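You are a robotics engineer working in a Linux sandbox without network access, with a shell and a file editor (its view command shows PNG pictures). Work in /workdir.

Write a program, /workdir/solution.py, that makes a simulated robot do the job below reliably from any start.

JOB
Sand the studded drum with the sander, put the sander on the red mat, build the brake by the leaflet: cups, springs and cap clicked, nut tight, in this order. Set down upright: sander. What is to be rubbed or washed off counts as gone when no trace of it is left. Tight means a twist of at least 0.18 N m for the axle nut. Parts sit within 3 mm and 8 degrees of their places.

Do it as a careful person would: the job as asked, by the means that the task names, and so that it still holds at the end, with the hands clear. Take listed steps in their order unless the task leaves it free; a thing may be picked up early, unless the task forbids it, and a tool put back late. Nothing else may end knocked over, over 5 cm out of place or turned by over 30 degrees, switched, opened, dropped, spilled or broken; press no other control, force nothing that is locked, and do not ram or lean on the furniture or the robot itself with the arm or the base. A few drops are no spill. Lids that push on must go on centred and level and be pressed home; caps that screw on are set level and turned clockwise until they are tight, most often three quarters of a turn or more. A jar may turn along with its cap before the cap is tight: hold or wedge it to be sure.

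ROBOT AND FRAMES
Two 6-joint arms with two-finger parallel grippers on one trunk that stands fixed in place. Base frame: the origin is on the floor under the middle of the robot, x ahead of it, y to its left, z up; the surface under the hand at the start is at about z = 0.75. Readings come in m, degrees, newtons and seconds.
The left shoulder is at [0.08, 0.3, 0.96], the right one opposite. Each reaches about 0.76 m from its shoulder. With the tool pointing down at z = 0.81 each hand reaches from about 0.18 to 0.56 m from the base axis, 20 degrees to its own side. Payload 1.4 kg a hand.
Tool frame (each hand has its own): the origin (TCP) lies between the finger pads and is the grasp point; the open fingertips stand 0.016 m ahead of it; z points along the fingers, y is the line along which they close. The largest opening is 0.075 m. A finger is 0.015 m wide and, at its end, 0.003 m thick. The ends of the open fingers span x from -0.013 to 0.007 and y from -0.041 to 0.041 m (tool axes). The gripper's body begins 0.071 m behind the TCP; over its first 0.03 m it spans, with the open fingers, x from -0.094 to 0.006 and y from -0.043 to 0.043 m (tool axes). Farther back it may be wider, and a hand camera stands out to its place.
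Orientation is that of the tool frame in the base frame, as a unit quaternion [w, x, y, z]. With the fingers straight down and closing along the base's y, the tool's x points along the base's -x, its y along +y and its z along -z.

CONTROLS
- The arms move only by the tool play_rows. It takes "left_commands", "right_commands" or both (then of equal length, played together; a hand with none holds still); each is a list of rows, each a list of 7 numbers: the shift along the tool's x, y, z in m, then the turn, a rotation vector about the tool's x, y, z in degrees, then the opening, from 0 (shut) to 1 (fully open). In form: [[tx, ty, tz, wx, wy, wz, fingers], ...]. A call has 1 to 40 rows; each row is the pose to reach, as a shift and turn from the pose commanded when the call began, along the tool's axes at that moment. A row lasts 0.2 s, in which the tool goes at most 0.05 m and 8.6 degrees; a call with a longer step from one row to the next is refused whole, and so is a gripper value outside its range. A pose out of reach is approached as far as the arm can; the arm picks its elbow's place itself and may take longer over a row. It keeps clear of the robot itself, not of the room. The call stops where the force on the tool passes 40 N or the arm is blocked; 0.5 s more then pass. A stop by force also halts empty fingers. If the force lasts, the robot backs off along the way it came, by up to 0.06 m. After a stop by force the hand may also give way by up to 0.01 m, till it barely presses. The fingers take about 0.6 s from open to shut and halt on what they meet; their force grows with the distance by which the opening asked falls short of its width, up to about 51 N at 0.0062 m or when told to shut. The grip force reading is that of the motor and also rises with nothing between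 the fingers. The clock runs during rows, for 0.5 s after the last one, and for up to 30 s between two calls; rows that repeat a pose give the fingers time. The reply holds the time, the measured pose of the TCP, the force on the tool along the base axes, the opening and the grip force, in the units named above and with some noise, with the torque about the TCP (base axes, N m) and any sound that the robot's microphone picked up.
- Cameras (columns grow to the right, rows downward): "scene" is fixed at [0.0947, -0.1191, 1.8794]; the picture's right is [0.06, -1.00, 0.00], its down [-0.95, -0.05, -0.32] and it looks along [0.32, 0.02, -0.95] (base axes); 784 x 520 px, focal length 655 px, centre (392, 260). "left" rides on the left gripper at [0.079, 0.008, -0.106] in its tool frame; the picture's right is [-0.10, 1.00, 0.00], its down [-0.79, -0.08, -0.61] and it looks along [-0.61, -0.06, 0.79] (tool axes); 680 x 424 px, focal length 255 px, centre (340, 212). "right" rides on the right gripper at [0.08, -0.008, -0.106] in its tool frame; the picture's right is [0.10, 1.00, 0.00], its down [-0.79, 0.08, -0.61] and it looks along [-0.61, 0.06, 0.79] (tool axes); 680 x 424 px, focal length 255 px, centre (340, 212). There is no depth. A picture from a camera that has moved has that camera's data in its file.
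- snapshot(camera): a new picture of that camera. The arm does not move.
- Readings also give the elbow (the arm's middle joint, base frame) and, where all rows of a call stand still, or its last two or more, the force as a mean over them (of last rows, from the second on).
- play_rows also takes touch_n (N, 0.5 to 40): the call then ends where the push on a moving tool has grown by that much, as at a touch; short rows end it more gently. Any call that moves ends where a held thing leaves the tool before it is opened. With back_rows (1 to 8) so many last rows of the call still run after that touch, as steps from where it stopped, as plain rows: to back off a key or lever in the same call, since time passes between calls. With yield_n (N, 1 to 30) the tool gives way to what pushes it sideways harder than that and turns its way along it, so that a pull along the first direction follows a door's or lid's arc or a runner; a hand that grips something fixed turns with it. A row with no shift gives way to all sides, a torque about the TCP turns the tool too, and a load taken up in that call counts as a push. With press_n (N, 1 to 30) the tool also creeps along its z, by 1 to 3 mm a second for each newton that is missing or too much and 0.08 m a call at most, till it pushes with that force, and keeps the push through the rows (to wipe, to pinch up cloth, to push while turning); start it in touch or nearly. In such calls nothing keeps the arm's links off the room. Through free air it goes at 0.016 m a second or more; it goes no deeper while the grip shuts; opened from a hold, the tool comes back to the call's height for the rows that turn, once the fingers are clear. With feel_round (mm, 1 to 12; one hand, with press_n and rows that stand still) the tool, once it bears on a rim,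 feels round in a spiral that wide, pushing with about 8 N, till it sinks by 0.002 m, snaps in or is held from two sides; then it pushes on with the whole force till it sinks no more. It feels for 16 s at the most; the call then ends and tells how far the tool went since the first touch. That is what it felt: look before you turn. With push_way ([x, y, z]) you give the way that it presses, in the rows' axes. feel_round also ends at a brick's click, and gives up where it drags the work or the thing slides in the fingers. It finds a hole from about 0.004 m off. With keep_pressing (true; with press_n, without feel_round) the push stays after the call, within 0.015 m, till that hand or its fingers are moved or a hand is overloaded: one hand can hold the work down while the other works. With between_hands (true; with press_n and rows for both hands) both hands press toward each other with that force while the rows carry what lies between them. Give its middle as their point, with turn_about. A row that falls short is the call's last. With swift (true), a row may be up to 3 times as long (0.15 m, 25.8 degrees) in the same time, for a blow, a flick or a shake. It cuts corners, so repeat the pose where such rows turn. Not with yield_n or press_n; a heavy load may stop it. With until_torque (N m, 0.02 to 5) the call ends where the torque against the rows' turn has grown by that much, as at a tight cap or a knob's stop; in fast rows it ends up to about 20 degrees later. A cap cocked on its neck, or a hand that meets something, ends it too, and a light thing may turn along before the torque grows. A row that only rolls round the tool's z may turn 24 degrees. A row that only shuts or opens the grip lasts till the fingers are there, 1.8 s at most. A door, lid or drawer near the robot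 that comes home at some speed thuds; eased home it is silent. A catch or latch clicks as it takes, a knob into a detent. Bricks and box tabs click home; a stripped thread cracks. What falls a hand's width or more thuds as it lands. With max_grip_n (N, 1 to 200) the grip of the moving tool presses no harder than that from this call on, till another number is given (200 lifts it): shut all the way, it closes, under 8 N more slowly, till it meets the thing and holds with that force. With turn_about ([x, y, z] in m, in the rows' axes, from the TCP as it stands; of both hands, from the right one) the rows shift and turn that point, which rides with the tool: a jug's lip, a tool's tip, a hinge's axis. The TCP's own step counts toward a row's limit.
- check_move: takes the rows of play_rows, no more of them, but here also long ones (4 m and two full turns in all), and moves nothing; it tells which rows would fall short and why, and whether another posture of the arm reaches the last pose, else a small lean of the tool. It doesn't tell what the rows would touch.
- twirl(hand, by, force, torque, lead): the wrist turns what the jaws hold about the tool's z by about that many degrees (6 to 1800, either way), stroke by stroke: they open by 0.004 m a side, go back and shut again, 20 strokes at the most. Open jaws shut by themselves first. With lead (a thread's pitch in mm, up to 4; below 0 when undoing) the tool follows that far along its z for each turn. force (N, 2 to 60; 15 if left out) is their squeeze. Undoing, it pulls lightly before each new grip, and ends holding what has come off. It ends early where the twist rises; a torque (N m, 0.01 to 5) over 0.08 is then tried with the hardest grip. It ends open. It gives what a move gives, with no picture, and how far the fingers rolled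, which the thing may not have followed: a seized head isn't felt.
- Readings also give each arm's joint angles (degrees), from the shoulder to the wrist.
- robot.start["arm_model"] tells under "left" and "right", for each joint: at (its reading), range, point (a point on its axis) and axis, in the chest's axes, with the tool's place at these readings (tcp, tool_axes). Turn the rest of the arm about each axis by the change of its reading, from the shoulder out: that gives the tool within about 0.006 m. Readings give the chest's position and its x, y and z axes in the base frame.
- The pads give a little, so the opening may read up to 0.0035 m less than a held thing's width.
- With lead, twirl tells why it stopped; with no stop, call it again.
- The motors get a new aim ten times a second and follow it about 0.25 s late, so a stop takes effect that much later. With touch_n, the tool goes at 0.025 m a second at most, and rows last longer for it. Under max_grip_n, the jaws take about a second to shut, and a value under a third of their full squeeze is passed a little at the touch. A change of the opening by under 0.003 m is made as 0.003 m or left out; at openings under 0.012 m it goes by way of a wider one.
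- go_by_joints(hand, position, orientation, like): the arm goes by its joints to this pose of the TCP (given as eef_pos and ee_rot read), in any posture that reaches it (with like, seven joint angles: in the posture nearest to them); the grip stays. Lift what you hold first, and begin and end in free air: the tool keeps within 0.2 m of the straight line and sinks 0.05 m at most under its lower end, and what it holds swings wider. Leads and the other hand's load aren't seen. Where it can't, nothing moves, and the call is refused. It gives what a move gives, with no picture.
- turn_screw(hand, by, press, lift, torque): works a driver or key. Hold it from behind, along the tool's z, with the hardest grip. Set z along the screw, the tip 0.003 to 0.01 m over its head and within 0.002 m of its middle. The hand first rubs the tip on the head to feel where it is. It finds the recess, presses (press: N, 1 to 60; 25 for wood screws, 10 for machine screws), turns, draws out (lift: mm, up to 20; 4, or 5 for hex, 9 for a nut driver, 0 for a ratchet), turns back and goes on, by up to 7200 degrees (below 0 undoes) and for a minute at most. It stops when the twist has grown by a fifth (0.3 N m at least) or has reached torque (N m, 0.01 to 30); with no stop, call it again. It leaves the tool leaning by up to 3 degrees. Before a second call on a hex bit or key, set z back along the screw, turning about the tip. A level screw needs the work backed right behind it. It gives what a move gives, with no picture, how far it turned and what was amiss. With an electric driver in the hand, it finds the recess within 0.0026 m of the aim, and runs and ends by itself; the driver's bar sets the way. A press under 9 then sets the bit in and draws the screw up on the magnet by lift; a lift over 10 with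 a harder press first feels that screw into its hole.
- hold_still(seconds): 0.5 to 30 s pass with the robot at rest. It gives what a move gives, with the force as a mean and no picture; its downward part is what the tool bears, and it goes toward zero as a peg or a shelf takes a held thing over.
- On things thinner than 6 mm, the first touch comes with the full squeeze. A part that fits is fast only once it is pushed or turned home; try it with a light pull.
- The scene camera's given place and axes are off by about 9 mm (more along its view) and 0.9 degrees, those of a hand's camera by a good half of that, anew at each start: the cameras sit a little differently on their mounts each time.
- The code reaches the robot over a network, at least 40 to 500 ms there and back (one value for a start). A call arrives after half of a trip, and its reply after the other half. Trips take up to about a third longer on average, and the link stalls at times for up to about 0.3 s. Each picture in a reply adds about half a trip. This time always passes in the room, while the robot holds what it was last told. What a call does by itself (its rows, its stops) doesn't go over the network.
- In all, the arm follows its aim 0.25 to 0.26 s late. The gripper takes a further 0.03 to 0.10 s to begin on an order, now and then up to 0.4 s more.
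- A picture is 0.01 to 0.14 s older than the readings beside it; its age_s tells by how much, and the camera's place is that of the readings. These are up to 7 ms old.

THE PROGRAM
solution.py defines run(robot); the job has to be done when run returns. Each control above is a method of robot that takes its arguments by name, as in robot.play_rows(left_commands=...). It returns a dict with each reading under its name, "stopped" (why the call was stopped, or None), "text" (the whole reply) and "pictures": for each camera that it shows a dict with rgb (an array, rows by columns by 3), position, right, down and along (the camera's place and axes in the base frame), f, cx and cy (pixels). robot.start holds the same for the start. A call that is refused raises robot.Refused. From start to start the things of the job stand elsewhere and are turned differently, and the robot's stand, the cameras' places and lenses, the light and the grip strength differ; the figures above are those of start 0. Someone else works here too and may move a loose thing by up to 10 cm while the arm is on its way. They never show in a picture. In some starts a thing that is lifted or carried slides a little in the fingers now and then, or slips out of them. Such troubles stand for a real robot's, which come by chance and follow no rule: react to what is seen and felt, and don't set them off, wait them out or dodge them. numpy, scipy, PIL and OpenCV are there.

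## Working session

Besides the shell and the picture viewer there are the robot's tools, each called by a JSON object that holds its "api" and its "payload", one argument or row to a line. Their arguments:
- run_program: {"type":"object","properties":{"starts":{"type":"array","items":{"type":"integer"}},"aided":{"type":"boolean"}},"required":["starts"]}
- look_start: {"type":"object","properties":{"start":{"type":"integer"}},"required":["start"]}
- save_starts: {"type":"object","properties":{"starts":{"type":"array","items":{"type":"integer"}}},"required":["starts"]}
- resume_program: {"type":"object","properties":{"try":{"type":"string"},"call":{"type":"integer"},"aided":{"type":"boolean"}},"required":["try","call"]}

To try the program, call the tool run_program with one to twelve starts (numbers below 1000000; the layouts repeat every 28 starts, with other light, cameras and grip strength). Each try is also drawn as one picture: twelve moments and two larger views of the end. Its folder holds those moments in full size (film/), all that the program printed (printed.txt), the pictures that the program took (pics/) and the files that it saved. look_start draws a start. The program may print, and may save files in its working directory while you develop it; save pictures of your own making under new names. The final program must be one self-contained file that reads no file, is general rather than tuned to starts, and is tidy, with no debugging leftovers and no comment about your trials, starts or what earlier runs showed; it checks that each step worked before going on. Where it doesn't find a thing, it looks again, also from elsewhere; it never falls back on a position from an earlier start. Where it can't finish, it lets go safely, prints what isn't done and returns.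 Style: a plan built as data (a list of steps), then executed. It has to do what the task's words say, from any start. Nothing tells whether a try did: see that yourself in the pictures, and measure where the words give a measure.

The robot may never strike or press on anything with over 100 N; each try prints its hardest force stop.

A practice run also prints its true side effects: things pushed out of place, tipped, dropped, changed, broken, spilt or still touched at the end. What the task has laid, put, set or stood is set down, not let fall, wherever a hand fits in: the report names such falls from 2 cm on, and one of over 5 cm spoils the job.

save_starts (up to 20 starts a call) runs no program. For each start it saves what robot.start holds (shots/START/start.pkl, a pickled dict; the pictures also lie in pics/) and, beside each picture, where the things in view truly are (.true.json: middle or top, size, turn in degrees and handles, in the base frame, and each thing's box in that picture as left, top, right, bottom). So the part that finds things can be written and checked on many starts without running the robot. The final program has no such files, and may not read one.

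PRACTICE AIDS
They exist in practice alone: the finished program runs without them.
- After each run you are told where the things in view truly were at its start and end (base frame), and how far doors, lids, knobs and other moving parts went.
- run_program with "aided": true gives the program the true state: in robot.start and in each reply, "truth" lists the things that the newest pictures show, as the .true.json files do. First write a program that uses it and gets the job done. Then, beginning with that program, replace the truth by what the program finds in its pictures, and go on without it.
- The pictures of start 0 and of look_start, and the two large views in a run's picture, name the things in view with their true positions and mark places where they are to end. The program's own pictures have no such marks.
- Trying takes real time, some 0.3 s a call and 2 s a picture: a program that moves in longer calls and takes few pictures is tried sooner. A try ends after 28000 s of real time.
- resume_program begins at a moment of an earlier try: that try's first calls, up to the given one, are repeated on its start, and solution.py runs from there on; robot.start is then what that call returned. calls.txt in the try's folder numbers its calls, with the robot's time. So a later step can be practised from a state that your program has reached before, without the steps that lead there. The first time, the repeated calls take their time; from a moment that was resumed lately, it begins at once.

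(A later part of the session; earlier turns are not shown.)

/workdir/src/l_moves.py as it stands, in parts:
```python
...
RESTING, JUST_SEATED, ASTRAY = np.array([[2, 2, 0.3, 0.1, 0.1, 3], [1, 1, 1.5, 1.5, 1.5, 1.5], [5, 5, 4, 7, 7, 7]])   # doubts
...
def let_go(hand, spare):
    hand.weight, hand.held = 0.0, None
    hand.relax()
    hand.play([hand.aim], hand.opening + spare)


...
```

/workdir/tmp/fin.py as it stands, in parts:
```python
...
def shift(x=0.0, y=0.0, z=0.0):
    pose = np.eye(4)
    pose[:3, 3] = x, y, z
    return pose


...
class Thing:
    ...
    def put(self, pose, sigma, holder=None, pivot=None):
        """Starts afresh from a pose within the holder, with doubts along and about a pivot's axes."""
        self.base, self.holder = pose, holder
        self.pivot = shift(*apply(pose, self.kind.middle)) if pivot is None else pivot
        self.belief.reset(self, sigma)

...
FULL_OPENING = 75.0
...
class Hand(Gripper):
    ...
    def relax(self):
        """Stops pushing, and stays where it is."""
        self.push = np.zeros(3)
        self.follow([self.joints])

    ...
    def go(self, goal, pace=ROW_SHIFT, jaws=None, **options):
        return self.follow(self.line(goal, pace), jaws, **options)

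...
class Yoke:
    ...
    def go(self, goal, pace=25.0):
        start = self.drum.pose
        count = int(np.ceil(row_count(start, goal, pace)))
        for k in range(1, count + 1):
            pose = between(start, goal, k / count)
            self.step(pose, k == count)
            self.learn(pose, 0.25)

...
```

```bash
cd /workdir; cat src/g_hand.py src/j_cell.py
```

```text
# ---------------------------------------------------------------------------------------------
# A hand: where it truly is, and how its soft, sticky joints are brought to a pose.
# ---------------------------------------------------------------------------------------------

FULL_OPENING = 75.0
JOINT_RANGE = np.array([[-140, -80, 24, -84, 8, -114], [80, 112, 170, 84, 172, 114]])
USUAL_TORQUES = np.array([0, 9, 5, 0.7, 0, 0])
PLAY = 0.18
ERROR_SIGMA = np.array([[1.0, 0.8, 0.8, 2.2, 1.8, 2.2],       # of the joints' zeros
                        [0.0, 0.03, 0.04, 0.15, 0.15, 0.2],   # of their bend under 1 N m
                        [0.04, 0.03, 0.02, 0.02, 0.04, 0.04]])  # of their backlash
ERROR_MEAN = np.array([[0.0] * 6, [0.0, 0.045, 0.03, 0.6, 0.7, 0.3], [0.16, 0.04, 0.0, 0.0, 0.07, 0.06]])
WOBBLE = np.array([0.05, 0.04, 0.05, 0.12, 0.12, 0.12])
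REACH_ERROR = (-3.0, 2.5)   # mean and spread

# z; x of the edge on the camera's side and of the far edge; y of the inner and the outer face
FINGER_SECTIONS = [(-49, 6.3, -67.1, 3.1, 23.4), (-39, 6.3, -56.2, 2.6, 19.3), (-27, 6.3, -44.4, 2.0, 14.3),
                   (-15, 6.3, -33.5, 1.5, 9.0), (-3, 6.2, -23.1, 0.95, 6.0), (7, 6.2, -14.6, 0.5, 4.5),
                   (14, 6.2, -8.6, 0.2, 3.2), (16, 5.5, -6.2, 0.3, 2.9), (17, 4.2, -4.1, 0.6, 2.3)]
FINGERS = {s: loft([[(x, s * y, z) for x, y in [(far, inner), (near, inner), (near, outer), (far, outer)][::s]]
                    for z, near, far, inner, outer in FINGER_SECTIONS], BLACK, ends=(0, 1)) for s in (1, -1)}
PALM = (prism(box(-95, 8, -66, 66), -84, -49, BLACK) + prism(box(-85, -10, -34, 34), -250, -84, BLACK)).faces
STALK = (prism(box(0, 70, -10, 10), -126, -102, BLACK) + prism(box(62, 104, -32, 32), -134, -92, BLACK)).faces
BEAM = prism(ring(48, 6), -0.15, 1.15, BLACK).faces


def read_pose(reply, side):
    pose = shift(*np.array(reply[f"{side}_eef_pos"]) * 1000 - BENCH)
    pose[:3, :3] = Rotation.from_quat(np.roll(reply[f"{side}_ee_rot"], -1)).as_matrix()
    return pose


class Gripper:
    """Where a hand, its fingers and its camera truly are, given the readings."""

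    def __init__(self, belief, side, start):
        self.belief, self.side = belief, side
        self.mount = inv(read_pose(start, side)) @ Picture(start["pictures"][side]).told
        self.joints, self.slack = np.delete(start[f"{side}_joint angles"], 2), np.zeros(6)
        self.opening = FULL_OPENING
        self.weight, self.bears = 0.0, np.zeros(3)   # of the load, and where on the tool it hangs
        self.push = np.zeros(3)                      # the force that the tool is to put on what it touches
        self.forget()
        self.read(start)

    def forget(self):
        """Begins with what holds for any such arm. Pictures do not tell how far out things are, all together; its reach does."""
        belief, side, joints = self.belief, self.side, self.joints
        belief.reset((side, "errors"), ERROR_SIGMA.ravel(), ERROR_MEAN.ravel())
        belief.reset((side, "wobble"), WOBBLE)
        belief.reset((side, "foot"), [4.0, 3.0, 2.0, 0.3, 0.5, 0.0])
        belief.reset((side, "mount"), [3.2, 3.2, 5.5, 0.3, 0.3, 0.3])
        belief.reset((side, "jaws"), [0.2])
        usual = tool_pose([*shoulder(side)[:2] + [480, 0], 80], 0, 35)
        self.joints = inverse(side, usual)
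        self.terms = self.error_terms(self.joints, np.zeros(6))
        pose, motion = self.frame(belief.mean)
        belief.tell((adjoint(shift(*-pose[:3, 3])) @ motion)[0], usual[0, 3] - pose[0, 3] + REACH_ERROR[0], REACH_ERROR[1])
        self.joints, self.terms, self.measured = joints, self.error_terms(joints, self.slack), False

    def read(self, reply, way=()):
        """Takes in a reply; way: joint angles that the arm has passed since the last one."""
        joints = inverse(self.side, read_pose(reply, self.side))
        told = np.delete(reply[f"{self.side}_joint angles"], 2)
        if not np.abs(joints - told).max() < 0.5:
            joints = told
        steps = np.diff([self.joints, *way, joints], axis=0)
        for step in steps:
            self.slack = np.clip(self.slack + step / PLAY, -1, 1)
        kept = np.exp(-np.abs(steps).sum(0) / 12)
        self.belief.fade((self.side, "wobble"), kept, WOBBLE * np.sqrt(1 - kept ** 2))
        opening = reply[f"{self.side}_opening"] * 1000
        if opening != self.opening:
            self.belief.reset((self.side, "jaws"), [0.1 if opening > FULL_OPENING - 0.5 else 0.4 if opening else 3.0])
        self.joints, self.opening = joints, opening
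        self.force = np.array(reply[f"{self.side}_ft_force"])
        self.torque = np.array(reply[f"{self.side}_wrist_torque"])
        self.terms = self.error_terms(joints, self.slack)

    def burden(self, joints):
        """The torques on the joints from the load and from the push."""
        point = apply(forward(self.side, joints), self.bears)
        return joint_torques(self.side, joints, -self.weight * UP - self.push, point)

    def error_terms(self, joints, slack):
        torques = weight_torques(self.side, joints) + self.burden(joints) - USUAL_TORQUES
        return np.hstack([np.eye(6), np.diag(torques), -np.diag(slack)])

    def error(self, x):
        blocks = self.belief.blocks
        return self.terms @ x[blocks[self.side, "errors"]] + x[blocks[self.side, "wobble"]]

    def frame(self, x):
        links = link_poses(self.side, self.joints + self.error(x))
        motion, turns = np.zeros((6, len(x))), screws(self.side, links)
        motion[:, self.belief.blocks[self.side, "errors"]] = turns @ self.terms
        motion[:, self.belief.blocks[self.side, "wobble"]] = turns
        motion[:, self.belief.blocks[self.side, "foot"]] = adjoint(shift(*shoulder(self.side)))
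        return self.foot(x) @ links[-1], motion

    def foot(self, x):
        place = shift(*shoulder(self.side))
        return place @ step_pose(x[self.belief.blocks[self.side, "foot"]]) @ inv(place)

    def camera(self, x):
        return self.belief.stepped(x, (self.side, "mount"), self.mount, self.mount, self.frame)

    def finger(self, sign, x):
        (pose, motion), block = self.frame(x), self.belief.blocks[self.side, "jaws"]
        motion[:3, block] = sign * pose[:3, 1:2] / 2
        return pose @ shift(y=sign * (self.opening + x[block][0]) / 2), motion

    @property
    def pose(self):
        return self.frame(self.belief.mean)[0]

    @property
    def eye(self):
        return self.camera(self.belief.mean)[0]

    @property
    def body(self):
        return apply(self.pose, PALM)

    @property
    def fingers(self):
        return np.concatenate([apply(sight.frame(self.belief.mean)[0], sight.shape.faces) for sight in self.sights])

    @property
    def solid(self):
        """All of the hand and the arm that may hide things from another camera."""
        joints = [link[:3, 3] for link in link_poses(self.side, self.joints)[1:5]]
        arm = [apply(along(*pair), BEAM * [1, 1, np.linalg.norm(pair[1] - pair[0])]) for pair in itertools.pairwise(joints)]
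        return np.concatenate([self.body, apply(self.pose, STALK), self.fingers, *arm])

    @property
    def sights(self):
        return [Sight(shape, functools.partial(self.finger, sign)) for sign, shape in FINGERS.items()]


ROWS_PER_CALL, ROW_SHIFT, ROW_TURN = 40, 42.0, 7.5
FRICTION = np.array([0.3, 0.9, 0.6, 0.55, 0.5, 0.45])           # how far each joint trails its aim
STIFFNESS = np.array([1.4, 1.4, 1.4, 0.175, 0.175, 0.175])       # N m for each degree that it trails


class Failed(Exception):
    """A step did not work."""


class Lost(Failed):
    """A thing is not where it was thought to be."""

    def __init__(self, thing, words="is not where it should be"):
        super().__init__(f"the {thing.kind.name} {words}")
        self.thing = thing


class Hopeless(Failed):
    """It is of no use to try the step again."""


class NoWay(Failed):
    """A hand has not moved, as there is no free way."""


def between(first, second, share):
    """The pose that is a share of the way from one pose to another."""
    return first @ step_pose(share * pose_step(inv(first) @ second))


def row_count(first, second, pace):
    step = pose_step(inv(first) @ second)
    return max(np.linalg.norm(step[:3]) / min(pace, ROW_SHIFT), np.linalg.norm(step[3:]) / ROW_TURN)


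class Hand(Gripper):
    stays = False   # where it is, while the other one moves

    def __init__(self, robot, belief, side):
        super().__init__(belief, side, robot.start)
        self.robot, self.aim, self.jaws, self.synced = robot, self.joints.copy(), FULL_OPENING, False
        self.ahead, self.bias = np.zeros(6), np.zeros(6)
        self.held, self.grasp, self.parked, self.clicks = None, None, False, 0
        self.shunned = []   # poses at which something has not worked

    def joints_for(self, pose, short=7.0):
        """The readings at which the tool is truly at a pose, or falls a little short of it."""
        joints = inverse(self.side, inv(self.foot(self.belief.mean)) @ pose, short)
        if np.isnan(joints).any():
            raise Failed(f"the {self.side} arm is too short")
        errors = self.belief.mean[self.belief.blocks[self.side, "errors"]]
        return joints - self.error(self.belief.mean) - (self.error_terms(joints, self.slack) - self.terms) @ errors

    def play(self, aims, jaws=None, **options):
        """Sends joint aims as rows, and tells why the robot stopped, if it did."""
        self.jaws = self.jaws if jaws is None else float(np.clip(jaws, 0, FULL_OPENING))
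        rows, stride = [], 3.0 if options.get("swift") else 1.05
        for ends in itertools.pairwise([self.aim, *np.clip(aims, JOINT_RANGE[0] - 4, JOINT_RANGE[1] + 3)]):
            for count in itertools.count(2):
                way = np.linspace(*ends, count)
                if all(row_count(*step, ROW_SHIFT) < stride for step in itertools.pairwise(forward(self.side, way))):
                    break
            rows += list(way[1:])
        for first in range(0, len(rows), ROWS_PER_CALL):
            batch = np.array(rows[first:first + ROWS_PER_CALL])
            origin = inv(forward(self.side, self.aim))
            commands = [[*pose_step(origin @ forward(self.side, aim)) / [1e3, 1e3, 1e3, 1, 1, 1], self.jaws / FULL_OPENING]
                        for aim in batch]
            reply = self.call(self.robot.play_rows, **{f"{self.side}_commands": np.array(commands).tolist()}, **options)
            way = list(itertools.accumulate(batch, lambda q, aim: np.clip(q, aim - FRICTION, aim + FRICTION),
                                            initial=self.joints))
            self.read(reply, way if not reply["stopped"] and np.abs(batch - self.aim).max() > 4 else ())
            self.aim = batch[-1]
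            trouble = reply["stopped"] or next((reply[key] for key in reply if "out of reach" in key), None)
            if trouble:
                self.aim, self.synced = self.joints.copy(), False
            self.check_hold()
            if trouble:
                return trouble
        return None

    def call(self, control, **arguments):
        try:
            self.reply = control(**arguments)
        except self.robot.Refused as refusal:
            raise Failed(f"the {self.side} arm refused a move: {refusal}") from None
        self.clicks += "snap" in str(self.reply.get("heard"))
        return self.reply

    def check_hold(self):
        if self.held and (self.opening < max(self.grasp.width - 7, self.grasp.width / 3) or "left the tool" in str(self.reply["stopped"])):
            thing, self.held = self.held, None
            raise Lost(thing)

    def jump(self, aim):
        """Gives the robot a joint aim outright, and tells why it stopped, if it did."""
        pose = forward(self.side, aim)
        quaternion = np.roll(Rotation.from_matrix(pose[:3, :3]).as_quat(), 1)
        try:
            self.read(self.call(self.robot.go_by_joints, hand=self.side, position=((pose[:3, 3] + BENCH) / 1000).tolist(),
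                                orientation=quaternion.tolist(), like=np.insert(aim, 2, 0).tolist()))
        except Failed:
            return self.read(self.call(self.robot.hold_still, seconds=0.5)) if self.stays else self.play([aim])
        self.synced = not self.reply["stopped"]
        self.aim = aim if self.synced else self.joints.copy()
        self.check_hold()
        return self.reply["stopped"]

    def relax(self):
        """Stops pushing, and stays where it is."""
        self.push = np.zeros(3)
        self.follow([self.joints])

    def sync(self):
        """In free air: the robot's own aim is unknown after a stop."""
        if not self.synced:
            self.jump(self.aim)

    @property
    def friction(self):
        """The shoulder sticks the more, the more it bears."""
        return FRICTION + 0.06 * (weight_torques(self.side, self.joints)[1] - 8.5) * np.eye(6)[1]

    def lead(self, way):
        """Aims that draw the joints along a way: each runs ahead by its friction and by its burden."""
        aims, friction = [], self.friction
        for last, joints in zip([self.joints, *way], way):
            self.ahead = np.clip(self.ahead + 6 * (joints - last), -friction, friction)
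            aims.append(joints + self.ahead + self.bias - self.burden(joints) / STIFFNESS)
        return aims

    def follow(self, way, jaws=None, **options):
        return self.play(self.lead(way), jaws, **options)

    def line(self, goal, pace=ROW_SHIFT, start=None):
        """The joint readings along a straight line to a pose."""
        start = self.pose if start is None else start
        count = max(1, int(np.ceil(row_count(start, goal, pace))))
        return [self.joints_for(between(start, goal, k / count)) for k in range(1, count + 1)]

    def go(self, goal, pace=ROW_SHIFT, jaws=None, **options):
        return self.follow(self.line(goal, pace), jaws, **options)

    def settle(self, goal, point=(0, 0, 0), tolerance=(1.0, 1.0), tries=6):
        """Brings a point of the tool to where a pose has it, within tolerances sideways and in height."""
        bias = self.bias
        for attempt in range(tries + 1):
            miss = apply(goal, point) - apply(self.pose, point)
            off = max(np.hypot(*miss[:2]) / tolerance[0], abs(miss[2]) / tolerance[1])
            if off < 1 or attempt == tries:
                self.bias = self.bias if off < 2.5 else bias   # else it was not friction that held it up
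                return off
            self.play([self.nudge(self.joints_for(goal))])

    def nudge(self, target):
        """The aim that works the joints, which have stuck short of a target, on towards it."""
        error, friction = target - self.joints, self.friction
        self.ahead = np.clip(np.where(error * self.ahead < 0, 0.4 * self.ahead, self.ahead) + 3 * error, -friction, friction)
        self.bias = np.clip(self.bias + np.where(np.abs(self.ahead) == friction, 0.3 * error.clip(-1, 1), 0), -1.2, 1.2)
        return target + self.ahead + self.bias - self.burden(target) / STIFFNESS

    @property
    def points(self):
        """Points all over the hand and the forearm."""
        elbow, wrist, swing = (link[:3, 3] for link in link_poses(self.side, self.joints)[2:5])
        centres = np.r_[apply(self.pose, HAND_BALLS[:, :3]), np.linspace(elbow, wrist, 8), [swing]]
        radii = np.r_[HAND_BALLS[:, 3], [ARM_RADIUS] * 9]
        skin = centres[:, None] + radii[:, None, None] * ALL_ROUND
        return np.r_[skin.reshape(-1, 3), apply(self.pose, finger_points(self.opening))]

    def snapshot(self):
        return Picture(self.robot.snapshot(camera=self.side)["pictures"][self.side])


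def tool_pose(position, yaw, pitch, roll=0.0):
    """The fingers point down, then are raised by pitch towards the heading yaw."""
    return shift(*position) @ rz(yaw) @ ry(180 - pitch) @ rz(roll)


# ---------------------------------------------------------------------------------------------
# The cell: both hands and all known things; looking and travelling.
# ---------------------------------------------------------------------------------------------

# What belongs to the work station, in the plate's frame: two fixtures, and the neighbouring job with its leaflet.
FIXTURES = {RACK: shift(70, 200), STAND: shift(-180, -35)}
KEEP_OUT = np.concatenate([cloud(prism(box(*plan), 0, height, GREY).faces, 8) for plan, height in
                          (((-150, 40, -900, -540), 145), ((80, 260, -1000, -725), 280))])
ROUND_SPINDLE = cloud(prism(ring(25), DECK, SPINDLE_TOP + 20, GREY).faces, 6)   # kept clear of till a hand is measured
LOOSE_IN_HAND = np.array([0.5, 0.15, 0.5, 1.0, 1.2, 0.7])
SLID_IN_HAND = np.array([3.0, 0.3, 3.0, 2.0, 8.0, 2.0])
SLIPS = np.array([(0, 0, drop, 0, swing, 0) for drop, swing in ((0, -8), (0, 8), (0, -16), (0, 16), (-3, 0), (3, 0), (-6, 0), (6, 0))])
NUDGED = np.array([8.0, 8.0, 0.0, 0.0, 0.0, 6.0])


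def unroll(spring, picture, eye, pose, hiders):
    """A coil looks the same however it is rolled: rolls a spring to where its hooks show, and tells whether it did."""
    rolls = np.arange(-180, 180, 6)
    points = apply(inv(eye) @ pose @ rx(rolls), HOOK_LINE).reshape(-1, 3)
    redness = np.log(picture.smooth + 8) @ np.float32(PAINTS["red"])
    on, beside = (picture.sample(picture.project(points[:, None] + np.c_[ring(radius), np.zeros(16)]), redness)
                  for radius in (1.1, 4.5))
    ridges = (np.percentile(on, 85, axis=1) - np.percentile(beside, 65, axis=1)) * 2
    shown = (picture.shows(points) & ~hidden(points, apply(inv(eye), hiders))
             & ~hidden(3 * points, apply(inv(eye) @ pose, SPRING_COIL.faces)))
    scores = np.where(shown, ridges.clip(0, 1) - 0.3, 0).reshape(len(rolls), -1).sum(1)
    scores = ndimage.uniform_filter1d(scores, 3, mode="wrap") * (np.abs(rolls) <= (66 if spring.holder else 180))
    if scores.max() > 1 and abs(rolls[scores.argmax()]) > 20: LOG("roll", rolls[scores.argmax()], float(scores.max()), float(scores[np.abs(rolls) < 20].max()), TT(spring))
    if scores.max() < max(scores[np.abs(rolls) < 20].max(), 0.9) + 1.3:
        return False
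    spring.base = spring.base @ rx(rolls[scores.argmax()])
    return True


class Watcher:
    """The fixed camera over the bench."""

    side, held, sights, fingers = "scene", None, [], NO_FACES

    def __init__(self, robot, belief):
        self.robot, self.belief, self.told = robot, belief, Picture(robot.start["pictures"]["scene"]).told
        belief.reset("scene", [6.0, 6.0, 10.0, 0.7, 0.7, 0.7])

    def camera(self, x):
        return self.belief.stepped(x, "scene", self.told, self.told)

    @property
    def eye(self):
        return self.camera(self.belief.mean)[0]

    def snapshot(self):
        return Picture(self.robot.snapshot(camera="scene")["pictures"]["scene"])


class Cell:
    def __init__(self, robot):
        self.robot, self.belief = robot, Belief()
        self.watcher = Watcher(robot, self.belief)
        self.hands = [Hand(robot, self.belief, side) for side in SIDES]
        self.things, self.plate = [], None
        self.fitted, self.clicked = {}, set()   # the thing in each seat; the things that have clicked home
        self.lost, self.setbacks = set(), 0     # the things that have to be found again; the failed tries at this step

    def add(self, kind, pose, sigma):
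        self.things.append(Thing(self.belief, kind, pose, sigma))
        return self.things[-1]

    def the(self, kind):
        return next(thing for thing in self.things if thing.kind is kind)

    @property
    def marks(self):
        """What shows where the brake is."""
        return [thing for thing in self.things if thing.kind is DRUM and thing.holder is self.plate] or [self.plate]

    def other(self, hand):
        return self.hands[1 - self.hands.index(hand)]

    def room(self, hand, without=()):
        points = [apply(thing.pose, thing.kind.points) for thing in self.things
                  if thing not in without and not isinstance(thing.holder, Hand)]
        if self.other(hand).stays:
            points.append(self.other(hand).points)
        points.append(apply(self.plate.pose, KEEP_OUT) if self.plate else np.zeros((1, 3)))
        if self.plate and not hand.measured:
            points.append(apply(self.plate.pose, ROUND_SPINDLE))
        held = hand.held
        load = apply(inv(hand.pose) @ held.pose, held.kind.points[::len(held.kind.points) // 250 + 1]) if held else np.zeros((0, 3))
        return Room(hand, np.concatenate(points), load)

    def travel(self, hand, goal, jaws=None):
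        """Goes to a pose by a free way."""
        if not self.other(hand).parked and not self.other(hand).stays:
            self.park(self.other(hand))
        self.move(hand, goal, jaws)

    def move(self, hand, goal, jaws=None):
        opening = hand.opening if jaws is None else max(jaws, hand.opening)
        way = self.room(hand).way(hand.pose, goal, opening)
        if way is None:
            hand.shunned.append(goal)
            raise NoWay(f"no free way for the {hand.side} hand")
        joints = [hand.joints_for(pose) for pose in way]
        hand.parked = False
        trouble = hand.follow(joints + joints[-1:], jaws)
        LOG("moved", hand.side[0], len(joints), np.abs(hand.joints - joints[-1]).max(), np.linalg.norm((hand.pose - goal)[:3, 3]))
        if trouble or np.abs(hand.joints - joints[-1]).max() > 6:
            raise Failed(f"the {hand.side} hand was held up on its way")

    def back_off(self, hand, distance):
        hand.go(self.room(hand).clear_of(hand.pose, distance), 12)
        hand.sync()

    def park(self, hand):
        s = SIDES[hand.side]
        self.move(hand, tool_pose([260, s * 580, 220], s * 55, 28))
        hand.parked = True

    def park_all(self):
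        for hand in self.hands:
            if not hand.parked:
                self.park(hand)

    def hiders(self, camera):
        """What of the robot may hide things from a camera."""
        return np.concatenate([hand.body if hand is camera else hand.solid for hand in self.hands])

    def follow_slip(self, hand, picture, hiders):
        """A held thing may have slid or swung in the fingers; if so, it starts afresh from where its edges fit best."""
        belief, thing = self.belief, hand.held
        block, sights = belief.blocks[thing], [thing.sight, *hand.sights]
        thing.loosen(LOOSE_IN_HAND)
        unmoved, cov = belief.fit(picture, hand.camera, sights, hiders, 0, SPREADS[1:]), belief.cov.copy()
        if unmoved.scores[0] > 0.75 or unmoved.counts[0] < 15:
            return
        thing.loosen(SLID_IN_HAND)
        fits = [belief.fit(picture, hand.camera, sights, hiders, 0, SPREADS[2:], step @ np.eye(len(cov))[block])
                for step in [-belief.mean[block], *SLIPS]]

        def evidence(fit):
            return (fit.scores[0] - 0.5) * min(fit.counts[0] / unmoved.counts[0], 1)

        best, belief.cov = max(fits, key=lambda fit: evidence(fit) - fit.surprise / 60), cov
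        LOG("slip?", thing.kind.name, f"{evidence(unmoved) + 0.5:.2f} {evidence(best) + 0.5:.2f}", unmoved.mean[block], best.mean[block])
        if evidence(best) > evidence(unmoved) + 0.08:
            belief.reset(thing, 2 * LOOSE_IN_HAND, best.mean[block])

    def look(self, hand, things, reach=0, picture=None, least=0.42, spreads=SPREADS, heights=()):
        """Takes a picture and sharpens the belief by it; tells whether the things were where they are thought to be.

        heights: the last of the things is also tried at these, over the place that it was put at.
        """
        picture, eye = picture or hand.snapshot(), inv(hand.eye)
        near = [thing for thing in self.things if thing not in things
                and picture.shows(apply(eye @ thing.pose, thing.kind.points[::40])).any()]
        hiders = np.concatenate([self.hiders(hand)] + [apply(thing.pose, thing.kind.shape.faces) for thing in near])
        if hand.held in things:
            spreads = spreads[things == [hand.held]:]
            self.follow_slip(hand, picture, np.concatenate([hiders] + [apply(thing.pose, thing.kind.shape.faces)
                                                                      for thing in things if thing is not hand.held]))

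        def fitted(things, reach, limit=8):
            sights = [thing.sight for thing in things] + hand.sights
            lift = np.eye(len(self.belief.mean))[self.belief.blocks[things[-1]]][2]
            fit = max((self.belief.fit(picture, hand.camera, sights, hiders, reach, spreads, lead * lift)
                       for lead in (0, *(heights - lift @ self.belief.mean))),
                      key=lambda fit: fit.scores[len(things) - 1] - fit.surprise / 60)
            if any(unroll(thing, picture, hand.camera(fit.mean)[0], thing.frame(fit.mean)[0], np.r_[hiders, hand.fingers])
                   for thing in things if thing.kind is SPRING):
                fit = self.belief.fit(picture, hand.camera, sights, hiders, reach, spreads)
            good = fit.surprise < limit and all(score > least - (thing is self.plate) * len(self.fitted) / 100 or count < 15
                                                for score, count, thing in zip(fit.scores, fit.counts, things))
            DEBUG(self, hand, picture, things, fit, good)
            return fit, good

        fit, good = fitted(things, reach, 8 if all(thing.holder or thing is self.plate for thing in things) else 5)
        for loose in things:
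            if not good and loose is not self.plate and loose.holder in (None, hand):
                loose.loosen(SLID_IN_HAND if loose.holder else NUDGED)
                fit, good = fitted(sorted(things, key=lambda thing: thing is not loose), max(reach, 16))
        if good:
            self.belief.accept(fit)
        return good
```

```bash
cd /workdir; cat src/i_kinds.py src/k_route.py; tmp/lg 076_109 0 10000 "tug|took|FAILED|END" 200
```

```text
# ---------------------------------------------------------------------------------------------
# Kinds of things, and the ways to take hold of them.
# ---------------------------------------------------------------------------------------------


@dataclass(eq=False)
class Grasp:
    pose: np.ndarray    # of the tool, in the thing's frame
    width: float
    cost: float = 0.0
    last: float = 0.0   # the further cost of fitting the thing with this grasp
    above: float = 0.0  # how far above its seat the thing has to be let go
    roll: float = 0.0   # how far the jaws roll the thing about its x as they shut


@functools.cache
def pinch(floor, pitch, depth=11.0):
    """The tool at a pitch, gripping the z axis `depth` ahead of the TCP, with the fingertips down to floor."""
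    pose = ry(180 - pitch) @ shift(z=-depth)
    return shift(z=floor - apply(pose, FINGER_CORNERS)[:, 2].min()) @ pose


def touch(height, pitch, opening=0.0):
    """The tool at a pitch, with the lower edge of its fingertips at a height on the z axis."""
    return Grasp(shift(z=height) @ ry(180 - pitch) @ shift(*-TIP_EDGE), opening, (pitch / 30) ** 2)


TIP_EDGE = np.array([4.6, 0.0, 16.7])
PITCHES = (0, 10, 20, 28, 35, 42, 48, 54, 61, 66)
ALL_PITCHES = (-42, -30, -15, *PITCHES)   # what lies close to the robot is taken with the fingers pointing back


def upright_grasps(width, floor, depth=11.0, cost=0.0, **costs):
    return [Grasp(pinch(floor, pitch, depth), width, cost + (pitch < 0), **costs) for pitch in ALL_PITCHES]


def spins(count):
    return rz(np.arange(count) * 360 / count)


# Paints: the mix of the logarithms of red, green and blue that is about 1 higher on a thing than on the bench.
PAINTS = {"olive": (-10.8, 24.7, -14.8), "white": (0.5, 0.6, 0.9), "grey": (-3.0, 0, 3.0), "shiny": (-0.9, 0.5, 1.9), "black": (-1.7, -0.3, 1.1),
          "dark": (-0.9, -0.4, 0.1), "red": (1.9, -3.8, 1.9), "yellow": (-2.2, 4.4, -2.2), "brass": (-5.5, 11, -5.5),
          "tan": (2.5, 1.5, 0), "rust": (3.0, 0, -2.0), "copper": (4.5, -14, 9.5)}


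@dataclass(eq=False)
class Kind:
    name: str
    shape: Shape
    paint: str
    turns: np.ndarray   # under which it looks the same
    grasps: list = ()
    spare: float = 12.0  # how much wider than itself the jaws come down on it
    weight: float = 0.0
    touches: list = ()   # of the fingertips, to press it home
    tugs: list = ()      # pinches that are good only to draw it along
    lies: list = (np.eye(4),)   # the poses in which it rests
    faint: int = 1              # how hard it is to tell by its paint
    nearby: list = (np.eye(4),)   # the steps from a place that its paint shows, at which its edges are tried
    waist: float = np.inf       # beyond this, along its x, it is dark

    def points(self):
        size = np.ptp(self.shape.faces)
        return cloud(self.shape.faces, 1.6 if size < 150 else 2.2 if size < 300 else 8)

    def middle(self):
        return (self.points.min(0) + self.points.max(0)) / 2


def shoe_grasps(face):
    """Across the rim and lining; face: -1 for the shoe that lies turned over."""
    return [Grasp(rz(face * angle) @ shift(y=-69.8 * face) @ rz(way) @ pinch(3.6, pitch), 6.0, abs(angle) / 80 + (pitch < 0))
            for angle in (-26, -13, 13, 26) for way in (0, 180) for pitch in ALL_PITCHES[:-2]]


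def spring_grasps():
    """The coil has six flats; a grip on two of them cannot roll."""
    rolls = {30: 0.0, 90: 0.0, 150: 0.0, 120: 1.5, 50: 1.0, 72: 1.0, 108: 1.0, 15: 1.5, 0: 1.5}
    return [Grasp(shift(x) @ rx(roll) @ pinch(floor, pitch, 13), 9.6, abs(x) / 60 + (3 + floor) / 3 + rolls[abs(roll)],
                  0.0 if abs(roll) == 30 else np.inf)
            for roll in {sign * roll for roll in rolls for sign in (1, -1)}
            for x, floor in ((0, -3), (0, -1.5), (-12, -3), (-12, -1.5), (-20, -3), (-20, -1.5), (-25, -3), (0, 0))
            for pitch in PITCHES[1:-2]]


SPRING_TUGS = [Grasp(shift(x) @ rx(roll) @ rz(skew) @ pinch(-4, pitch, 14), width + abs(skew) * slope, abs(skew) / 60 + abs(x) / 30)
               for x, width, slope in ((0, 22, 0.5), (-14, 22, 0.5), (-32, 20, 0.3), (-39, 20, 0.15))
               for roll in (72, -72, 120, -120, 180) for skew in range(-50, 51, 10) for pitch in (20, 35, 42, 46, 50)]
SPRING_TUGS += [Grasp(shift(-33) @ rx(roll) @ rz(skew) @ shift(14) @ pinch(-4.3, pitch, 14), 0, 1.5 + abs(abs(skew) - 90) / 60)   # raking its wire
                for roll in (72, -72, 120, -120, 180) for skew in (*range(60, 121, 10), *range(-120, -59, 10)) for pitch in (35, 42, 46, 50)]
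CYLINDER_TUGS = [Grasp(shift(-15, 0, BARREL_HEIGHT) @ rx(tilt) @ rz(skew) @ ry(180 - pitch) @ shift(z=-13), 16 + abs(skew) / 4,
                       abs(tilt) / 60 + abs(skew) / 30)
                 for tilt in range(-60, 61, 10) for skew in (0, -10, 10, -20, 20) for pitch in range(6, 87, 8)]


PLATE = Kind("plate", PLATE_SHAPE, "olive", spins(1))
LEAFLET = Kind("leaflet", LEAFLET_SHAPE, "white", spins(1), nearby=[shift(x, y) for x in (-25, 0, 25, 50) for y in (-25, 0, 25)])
RACK = Kind("rack", RACK_SHAPE, "tan", spins(2))
STAND = Kind("stand", STAND_SHAPE, "tan", spins(2))
MAT = Kind("red mat", MAT_SHAPE, "red", spins(2))
SANDER = Kind("sander", SANDER_SHAPE, "yellow", spins(2),
              [Grasp(rz(90) @ pinch(18, pitch, 6), 57.0, last=abs(pitch - 30) / 15) for pitch in PITCHES]
              + upright_grasps(28, 18, 6, last=2.5))
CYLINDER = Kind("wheel cylinder", CYLINDER_SHAPE, "copper", spins(2),
                [Grasp(shift(x, 0, BARREL_HEIGHT) @ rx(tilt) @ pinch(-4 if tilt else -7, pitch, 9), 21.7,
                       abs(tilt) / 60 + abs(x) / 6 + (pitch < 0), (abs(tilt) > 15) / 2 if abs(tilt) < 30 and not x else np.inf,
                       roll=tilt * abs(tilt) / 62)
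                 for x in (0, -12) for tilt in (0, -12, 12, -22, 22, -35, 35) for pitch in ALL_PITCHES], tugs=CYLINDER_TUGS, waist=13.2, faint=2)
RIGHT_SHOE = Kind("right shoe", SHOE_SHAPE, "black", spins(1), shoe_grasps(1), lies=[shift(z=14)])
LEFT_SHOE = Kind("left shoe", SHOE_SHAPE.placed(rx(180)), "black", spins(1), shoe_grasps(-1), lies=[shift(z=14)])
SHOES = (RIGHT_SHOE, LEFT_SHOE)
CUP = Kind("cup", CUP_SHAPE, "brass", spins(24),
           [grasp for floor in (2.5, 5) for grasp in upright_grasps(17, floor, cost=floor / 10)]
           + upright_grasps(17, 8, 13, cost=1.0, last=2.0, above=5.5),
           touches=[touch(12, pitch) for pitch in PITCHES[1:]])
SPRING = Kind("spring", SPRING_SHAPE, "red", spins(2), spring_grasps(), 7.0, lies=[shift(z=5.2) @ rx(72), shift(z=16.2)], tugs=SPRING_TUGS,
              touches=[replace(straddle, pose=rx(roll) @ rz(skew) @ straddle.pose, cost=straddle.cost + abs(skew) / 30 + abs(roll) / 15)
                       for skew in (0, -15, 15, -30, 30) for roll in (0, -8, 8) for pitch in PITCHES[1:]
                       for straddle in [touch(3.5, pitch, 6.0 / np.cos(np.radians(skew)))]])
BEARING = Kind("bearing", BEARING_SHAPE, "grey", spins(24), upright_grasps(42, 2.5) + upright_grasps(42, 7, 13, cost=0.5, above=7.0),
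               touches=[touch(12, pitch, 29) for pitch in PITCHES])
SPACER = Kind("spacer", SPACER_SHAPE, "dark", spins(24), upright_grasps(26.7, 20, 6))
DRUM = Kind("drum", DRUM_SHAPE, "grey rust", spins(4), 
            [Grasp(rz(skew) @ grasp.pose, grasp.width, abs(skew) / 30) for skew in (0, -12, 12) for grasp in upright_grasps(HUB_WIDTH, 73, 5)],
            faint=2, nearby=rz(np.arange(0, 90, 18)))
WASHER = Kind("washer", WASHER_SHAPE, "grey shiny", spins(24), 
              upright_grasps(32, -1.5, 13, above=4.0) + upright_grasps(32, 0, 13, cost=0.5, above=2.5)
              + upright_grasps(32, -1.5, 13, cost=1.0, above=7.0), 8.0,
              lies=[np.eye(4), shift(z=12)])
NUT = Kind("nut", NUT_SHAPE, "brass", spins(6), upright_grasps(21.8, 2.5))
CAP = Kind("cap", CAP_SHAPE, "grey shiny", spins(24), upright_grasps(49.7, 10, 8), touches=[touch(30, pitch) for pitch in PITCHES[1:]],
           tugs=[Grasp(shift(x) @ pinch(floor, pitch, 14), 50, abs(x) / 8) for x in (0, -4, -8) for floor in (12, 16, 19) for pitch in range(50, 61, 2)])



def tipped(kind, roll, width, floor, turns=1):
    """The kind of a thing that has fallen over about its x; it is taken along that axis."""
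    shape = kind.shape.placed(rx(roll))
    grasps = [replace(grasp, pose=rz(way) @ grasp.pose) for way in (90, -90) for grasp in upright_grasps(width, floor)]
    points = shape.faces.reshape(-1, 3)
    shape = shape.placed(shift(0, -(points[:, 1].min() + points[:, 1].max()) / 2, -points[:, 2].min()))
    return Kind(kind.name, shape, kind.paint, spins(turns), grasps, waist=kind.waist, faint=kind.faint)


TIPPED = (tipped(CUP, 90, 17, 2.5, 2), tipped(NUT, 90, 25, 4, 2), tipped(SPACER, 90, 26.7, 6, 2), tipped(CYLINDER, 94.5, 37.9, 4),
          tipped(SANDER, 93, 60, 8), tipped(SANDER, 180, 60, 10, 2))
# ---------------------------------------------------------------------------------------------
# Routes: which hand takes a thing by which grasp, and where it is set down for a new grasp.
# ---------------------------------------------------------------------------------------------

REGRASP_COST = 1.5
FREE_BENCH = box(-215, 100, -390, 340)   # in the plate's frame
BEARING_TOP, COIL_FLAT = 12.0, 4.8
ACROSS_BEARING = ((0, 6.5), (0, -6.5), (8, 0), (-8, 0))


@dataclass
class Leg:
    """One carry: the thing counts as lying at `source` for the grasp, and is put at `target`."""
    hand: Hand
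    grasp: Grasp
    source: np.ndarray
    target: np.ndarray
    final: bool


class Holds:
    """The cost of holding a thing at each of some places by each hand and grasp; rough until it is checked."""

    def __init__(self, rooms, pairs, places, spare, costs=0.0, rise=0.0):
        self.rooms, self.pairs, self.places = rooms, pairs, places
        self.openings = np.minimum([grasp.width + spare for _, grasp in pairs], FULL_OPENING)
        self.grasps = np.array([grasp.pose for _, grasp in pairs])
        self.lifts = np.array([shift(z=grasp.above * bool(rise)) for _, grasp in pairs])
        self.costs = np.zeros((*places.shape[:2], len(pairs))) + costs
        for (hand, room), place in itertools.product(rooms.items(), range(len(places))):
            own = np.array([pair[0] is hand for pair in pairs])
            self.costs[place][:, own] += room.bounds(self.tools(places[place, :, None], own), self.openings[own], rise)
        self.checked = self.costs == np.inf
        self.best = self.costs.min(1)

    def tools(self, poses, pairs):
        return self.lifts[pairs] @ poses @ self.grasps[pairs]

    def turn(self, place, pair):
        return self.costs[place, :, pair].argmin()

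    def pose(self, place, pair):
        return self.places[place, self.turn(place, pair)]

    def check(self, place, pair):
        """Makes a cost exact; tells whether it was so already."""
        key = place, self.turn(place, pair), pair
        if self.checked[key]:
            return True
        self.costs[key] += self.rooms[self.pairs[pair][0]].crowding(self.tools(self.places[key[:2]], pair), self.openings[pair]) - 0.15
        self.checked[key], self.best[place, pair] = True, self.costs[place, :, pair].min()
        return False

    def choose(self):
        """The best hand, grasp and pose of the thing for the first place, or None."""
        while not self.check(0, self.best[0].argmin()):
            pass
        pair = self.best[0].argmin()
        LOG("choose", self.best[0, pair], self.pairs[pair][0].side, lean(self.pairs[pair][1].pose))
        return (*self.pairs[pair], self.pose(0, pair)) if self.best[0, pair] < np.inf else None


def best_hold(cell, thing, grasps, spare):
    rooms = {hand: cell.room(hand, [thing]) for hand in cell.hands}
    pairs = [(hand, grasp) for hand in cell.hands for grasp in grasps]
    costs = [grasp.cost + hand.parked / 2 for hand, grasp in pairs]
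    return pairs and Holds(rooms, pairs, (thing.pose @ thing.kind.turns)[None], spare, costs).choose()


def open_places(cell, thing, allowed=lambda place: True):
    """Places on the bench that have room for a thing, each with its cost."""
    others = np.concatenate([apply(other.pose, other.kind.points[::4])[:, :2] for other in cell.things if other is not thing])
    size = np.linalg.norm(thing.kind.points - thing.kind.middle, axis=1).max()
    low, high = FREE_BENCH[0] + size / 3, FREE_BENCH[2] - size / 3
    grid = apply(cell.plate.pose, np.mgrid[low[0]:high[0]:15, low[1]:high[1]:15, 0:1].reshape(3, -1).T) * [1, 1, 0]
    space = cKDTree(others).query(grid[:, :2])[0] - size
    reach = np.min([np.abs(np.linalg.norm((grid - shoulder(side))[:, :2], axis=1) - 380) for side in SIDES], 0)
    costs, places = np.clip(1 - space / 45, 0, None), []
    for k in np.argsort(costs + reach / 400):
        if space[k] > 8 and len(places) < 10 and all(np.linalg.norm(grid[k] - place) > 70 for place, _ in places) and allowed(grid[k]):
            places.append((grid[k], costs[k]))
    return places


def bench_spots(cell, thing, allowed=lambda place: True):
    """Poses in which a thing can lie on an open part of the bench, each with its cost."""
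    yaws = np.arange(0, 360 / (2 if thing.kind in (CYLINDER, SANDER) else 1), 30) if len(thing.kind.turns) < 4 else [0]
    return [(shift(*place) @ rz(yaw) @ lying(thing.kind, 0), cost) for place, cost in open_places(cell, thing, allowed) for yaw in yaws]


def spots_for(cell, thing):
    """Where a thing can be set down for a new grasp."""
    kind = thing.kind
    spots = bench_spots(cell, thing)
    if kind is CYLINDER:
        spots += [(cell.plate.pose @ shift(x, y, DECK) @ rz(yaw), 0.5)
                  for x in (-30, 30) for y in (-42, 42) for yaw in range(0, 180, 15)]
    if kind is SPRING:
        spots += [(pose @ rx(48), cost) for pose, cost in spots[:36]]
        for bearing in (other for other in cell.things if other.kind is BEARING and not other.holder):
            room, top = cell.room(cell.hands[0], [thing, bearing]), shift(*apply(bearing.pose, [0, 0, BEARING_TOP + COIL_FLAT]))
            poses = [top @ rz(yaw) @ shift(*aside) @ rx(roll)
                     for roll, end in ((0, 180), (60, 360)) for yaw in range(0, end, 30) for aside in ACROSS_BEARING]
            spots += [(pose, 0.3) for pose in poses if room.gap(apply(pose, kind.points[::5])) > 8]
    return spots


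def route(cell, thing, goals, rise, strictness=4.0):
    """The first leg of the best way to bring a thing to one of some poses, or None; seats are entered from a rise."""
    kind, holder = thing.kind, thing.holder
    rooms = {hand: cell.room(hand, [thing]) for hand in cell.hands}
    pairs = [(hand, grasp) for hand in cell.hands for grasp in kind.grasps]
    if holder in cell.hands:
        pairs += [(holder, holder.grasp), (holder, replace(holder.grasp, pose=inv(thing.pose) @ holder.pose))]
    own_costs = np.array([grasp.cost for _, grasp in pairs])
    last_costs = np.array([grasp.last for _, grasp in pairs])
    ends = Holds(rooms, pairs, np.array([goals]), *((3, last_costs, rise) if rise else (kind.spare,)))
    first = Holds(rooms, pairs, (thing.pose @ kind.turns)[None], kind.spare, own_costs)
    if holder in cell.hands:
        first.costs[:], first.checked[:] = np.inf, True
        first.costs[0, 0, -2:] = strictness * (0.2 if holder.grasp.above else 1), 0   # as it was meant, and as it is
        if twist(pairs[-1][1].pose, holder.grasp.pose) > 25:
            first.costs[0, 0, -2] = np.inf
        first.best = first.costs.min(1)
    spots, spot_costs = zip(*spots_for(cell, thing))
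    stops = Holds(rooms, pairs, np.array(spots)[:, None] @ kind.turns, kind.spare)
    retake = np.where(np.arange(len(pairs)) < 2 * len(kind.grasps), own_costs, np.inf)
    for count in itertools.count():
        to_go, tables = ends.best[0], []
        for _ in range(3):
            takes = stops.best + (retake + to_go)
            puts = stops.best + (takes.min(1) + spot_costs + REGRASP_COST)[:, None]
            tables.append((to_go, takes, puts))
            to_go = np.minimum(to_go, puts.min(0))
        pair = (first.best[0] + to_go).argmin()
        total = first.best[0, pair] + to_go[pair]
        if total == np.inf:
            return None
        steps = [(first, 0, pair)]
        for direct, takes, puts in tables[::-1]:
            if puts[:, pair].min() < direct[pair]:
                spot = puts[:, pair].argmin()
                steps += [(stops, spot, pair), (stops, spot, takes[spot].argmin())]
                pair = steps[-1][2]
        steps.append((ends, 0, pair))
        if all([holds.check(place, pair) for holds, place, pair in steps]):
            holds, place, pair = steps[1]
            LOG("route", kind.name, total, count, *[f"{pairs[p][0].side[0]}{p % len(kind.grasps)}@{h.pose(s, p)[:3, 3].round().astype(int)}:{h.best[s, p]:.1f}" for h, s, p in steps])
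            return Leg(*pairs[pair], first.pose(0, pair), holds.pose(place, pair), holds is ends)


[11] took spring left off [-0.1 -1.7 -1 0.2 -0.1 0.1] opening 0.0 [-5 -0.8 7.8]
[11] tug [-33.6 43.5 0 ] 0
[14] FAILED click the far spring in the spring was out of reach and has been drawn nearer fit:3107 insert:3052 fetch:1851 tug:1758
[56] FAILED click the far spring in the spring is nowhere to be seen find_again:2882
[56] END failed 8 the spring is nowhere to be seen
```

```bash
cd /workdir; tmp/e <<'EOF'
sub('l_moves','''    jaws = min(grasp.width + thing.kind.spare, FULL_OPENING)

    def at(back):''','''    jaws = min(grasp.width + thing.kind.spare, FULL_OPENING) if grasp.width else 0

    def at(back):''')
sub('l_moves','''        let_go(hand, thing.kind.spare + 10)
        thing.put(shift(*way) @ thing.pose, RESTING)''','''        if grasp.width:
            let_go(hand, thing.kind.spare + 10)
        else:   # opened down here, raking fingers would wedge between hook and coil
            hand.relax()
            hand.go(shift(z=20) @ hand.pose, 7)
        thing.put(shift(*way) @ thing.pose, RESTING)''')
EOF
tmp/b 17
```

```text
!! ATTR belief sum 391
```

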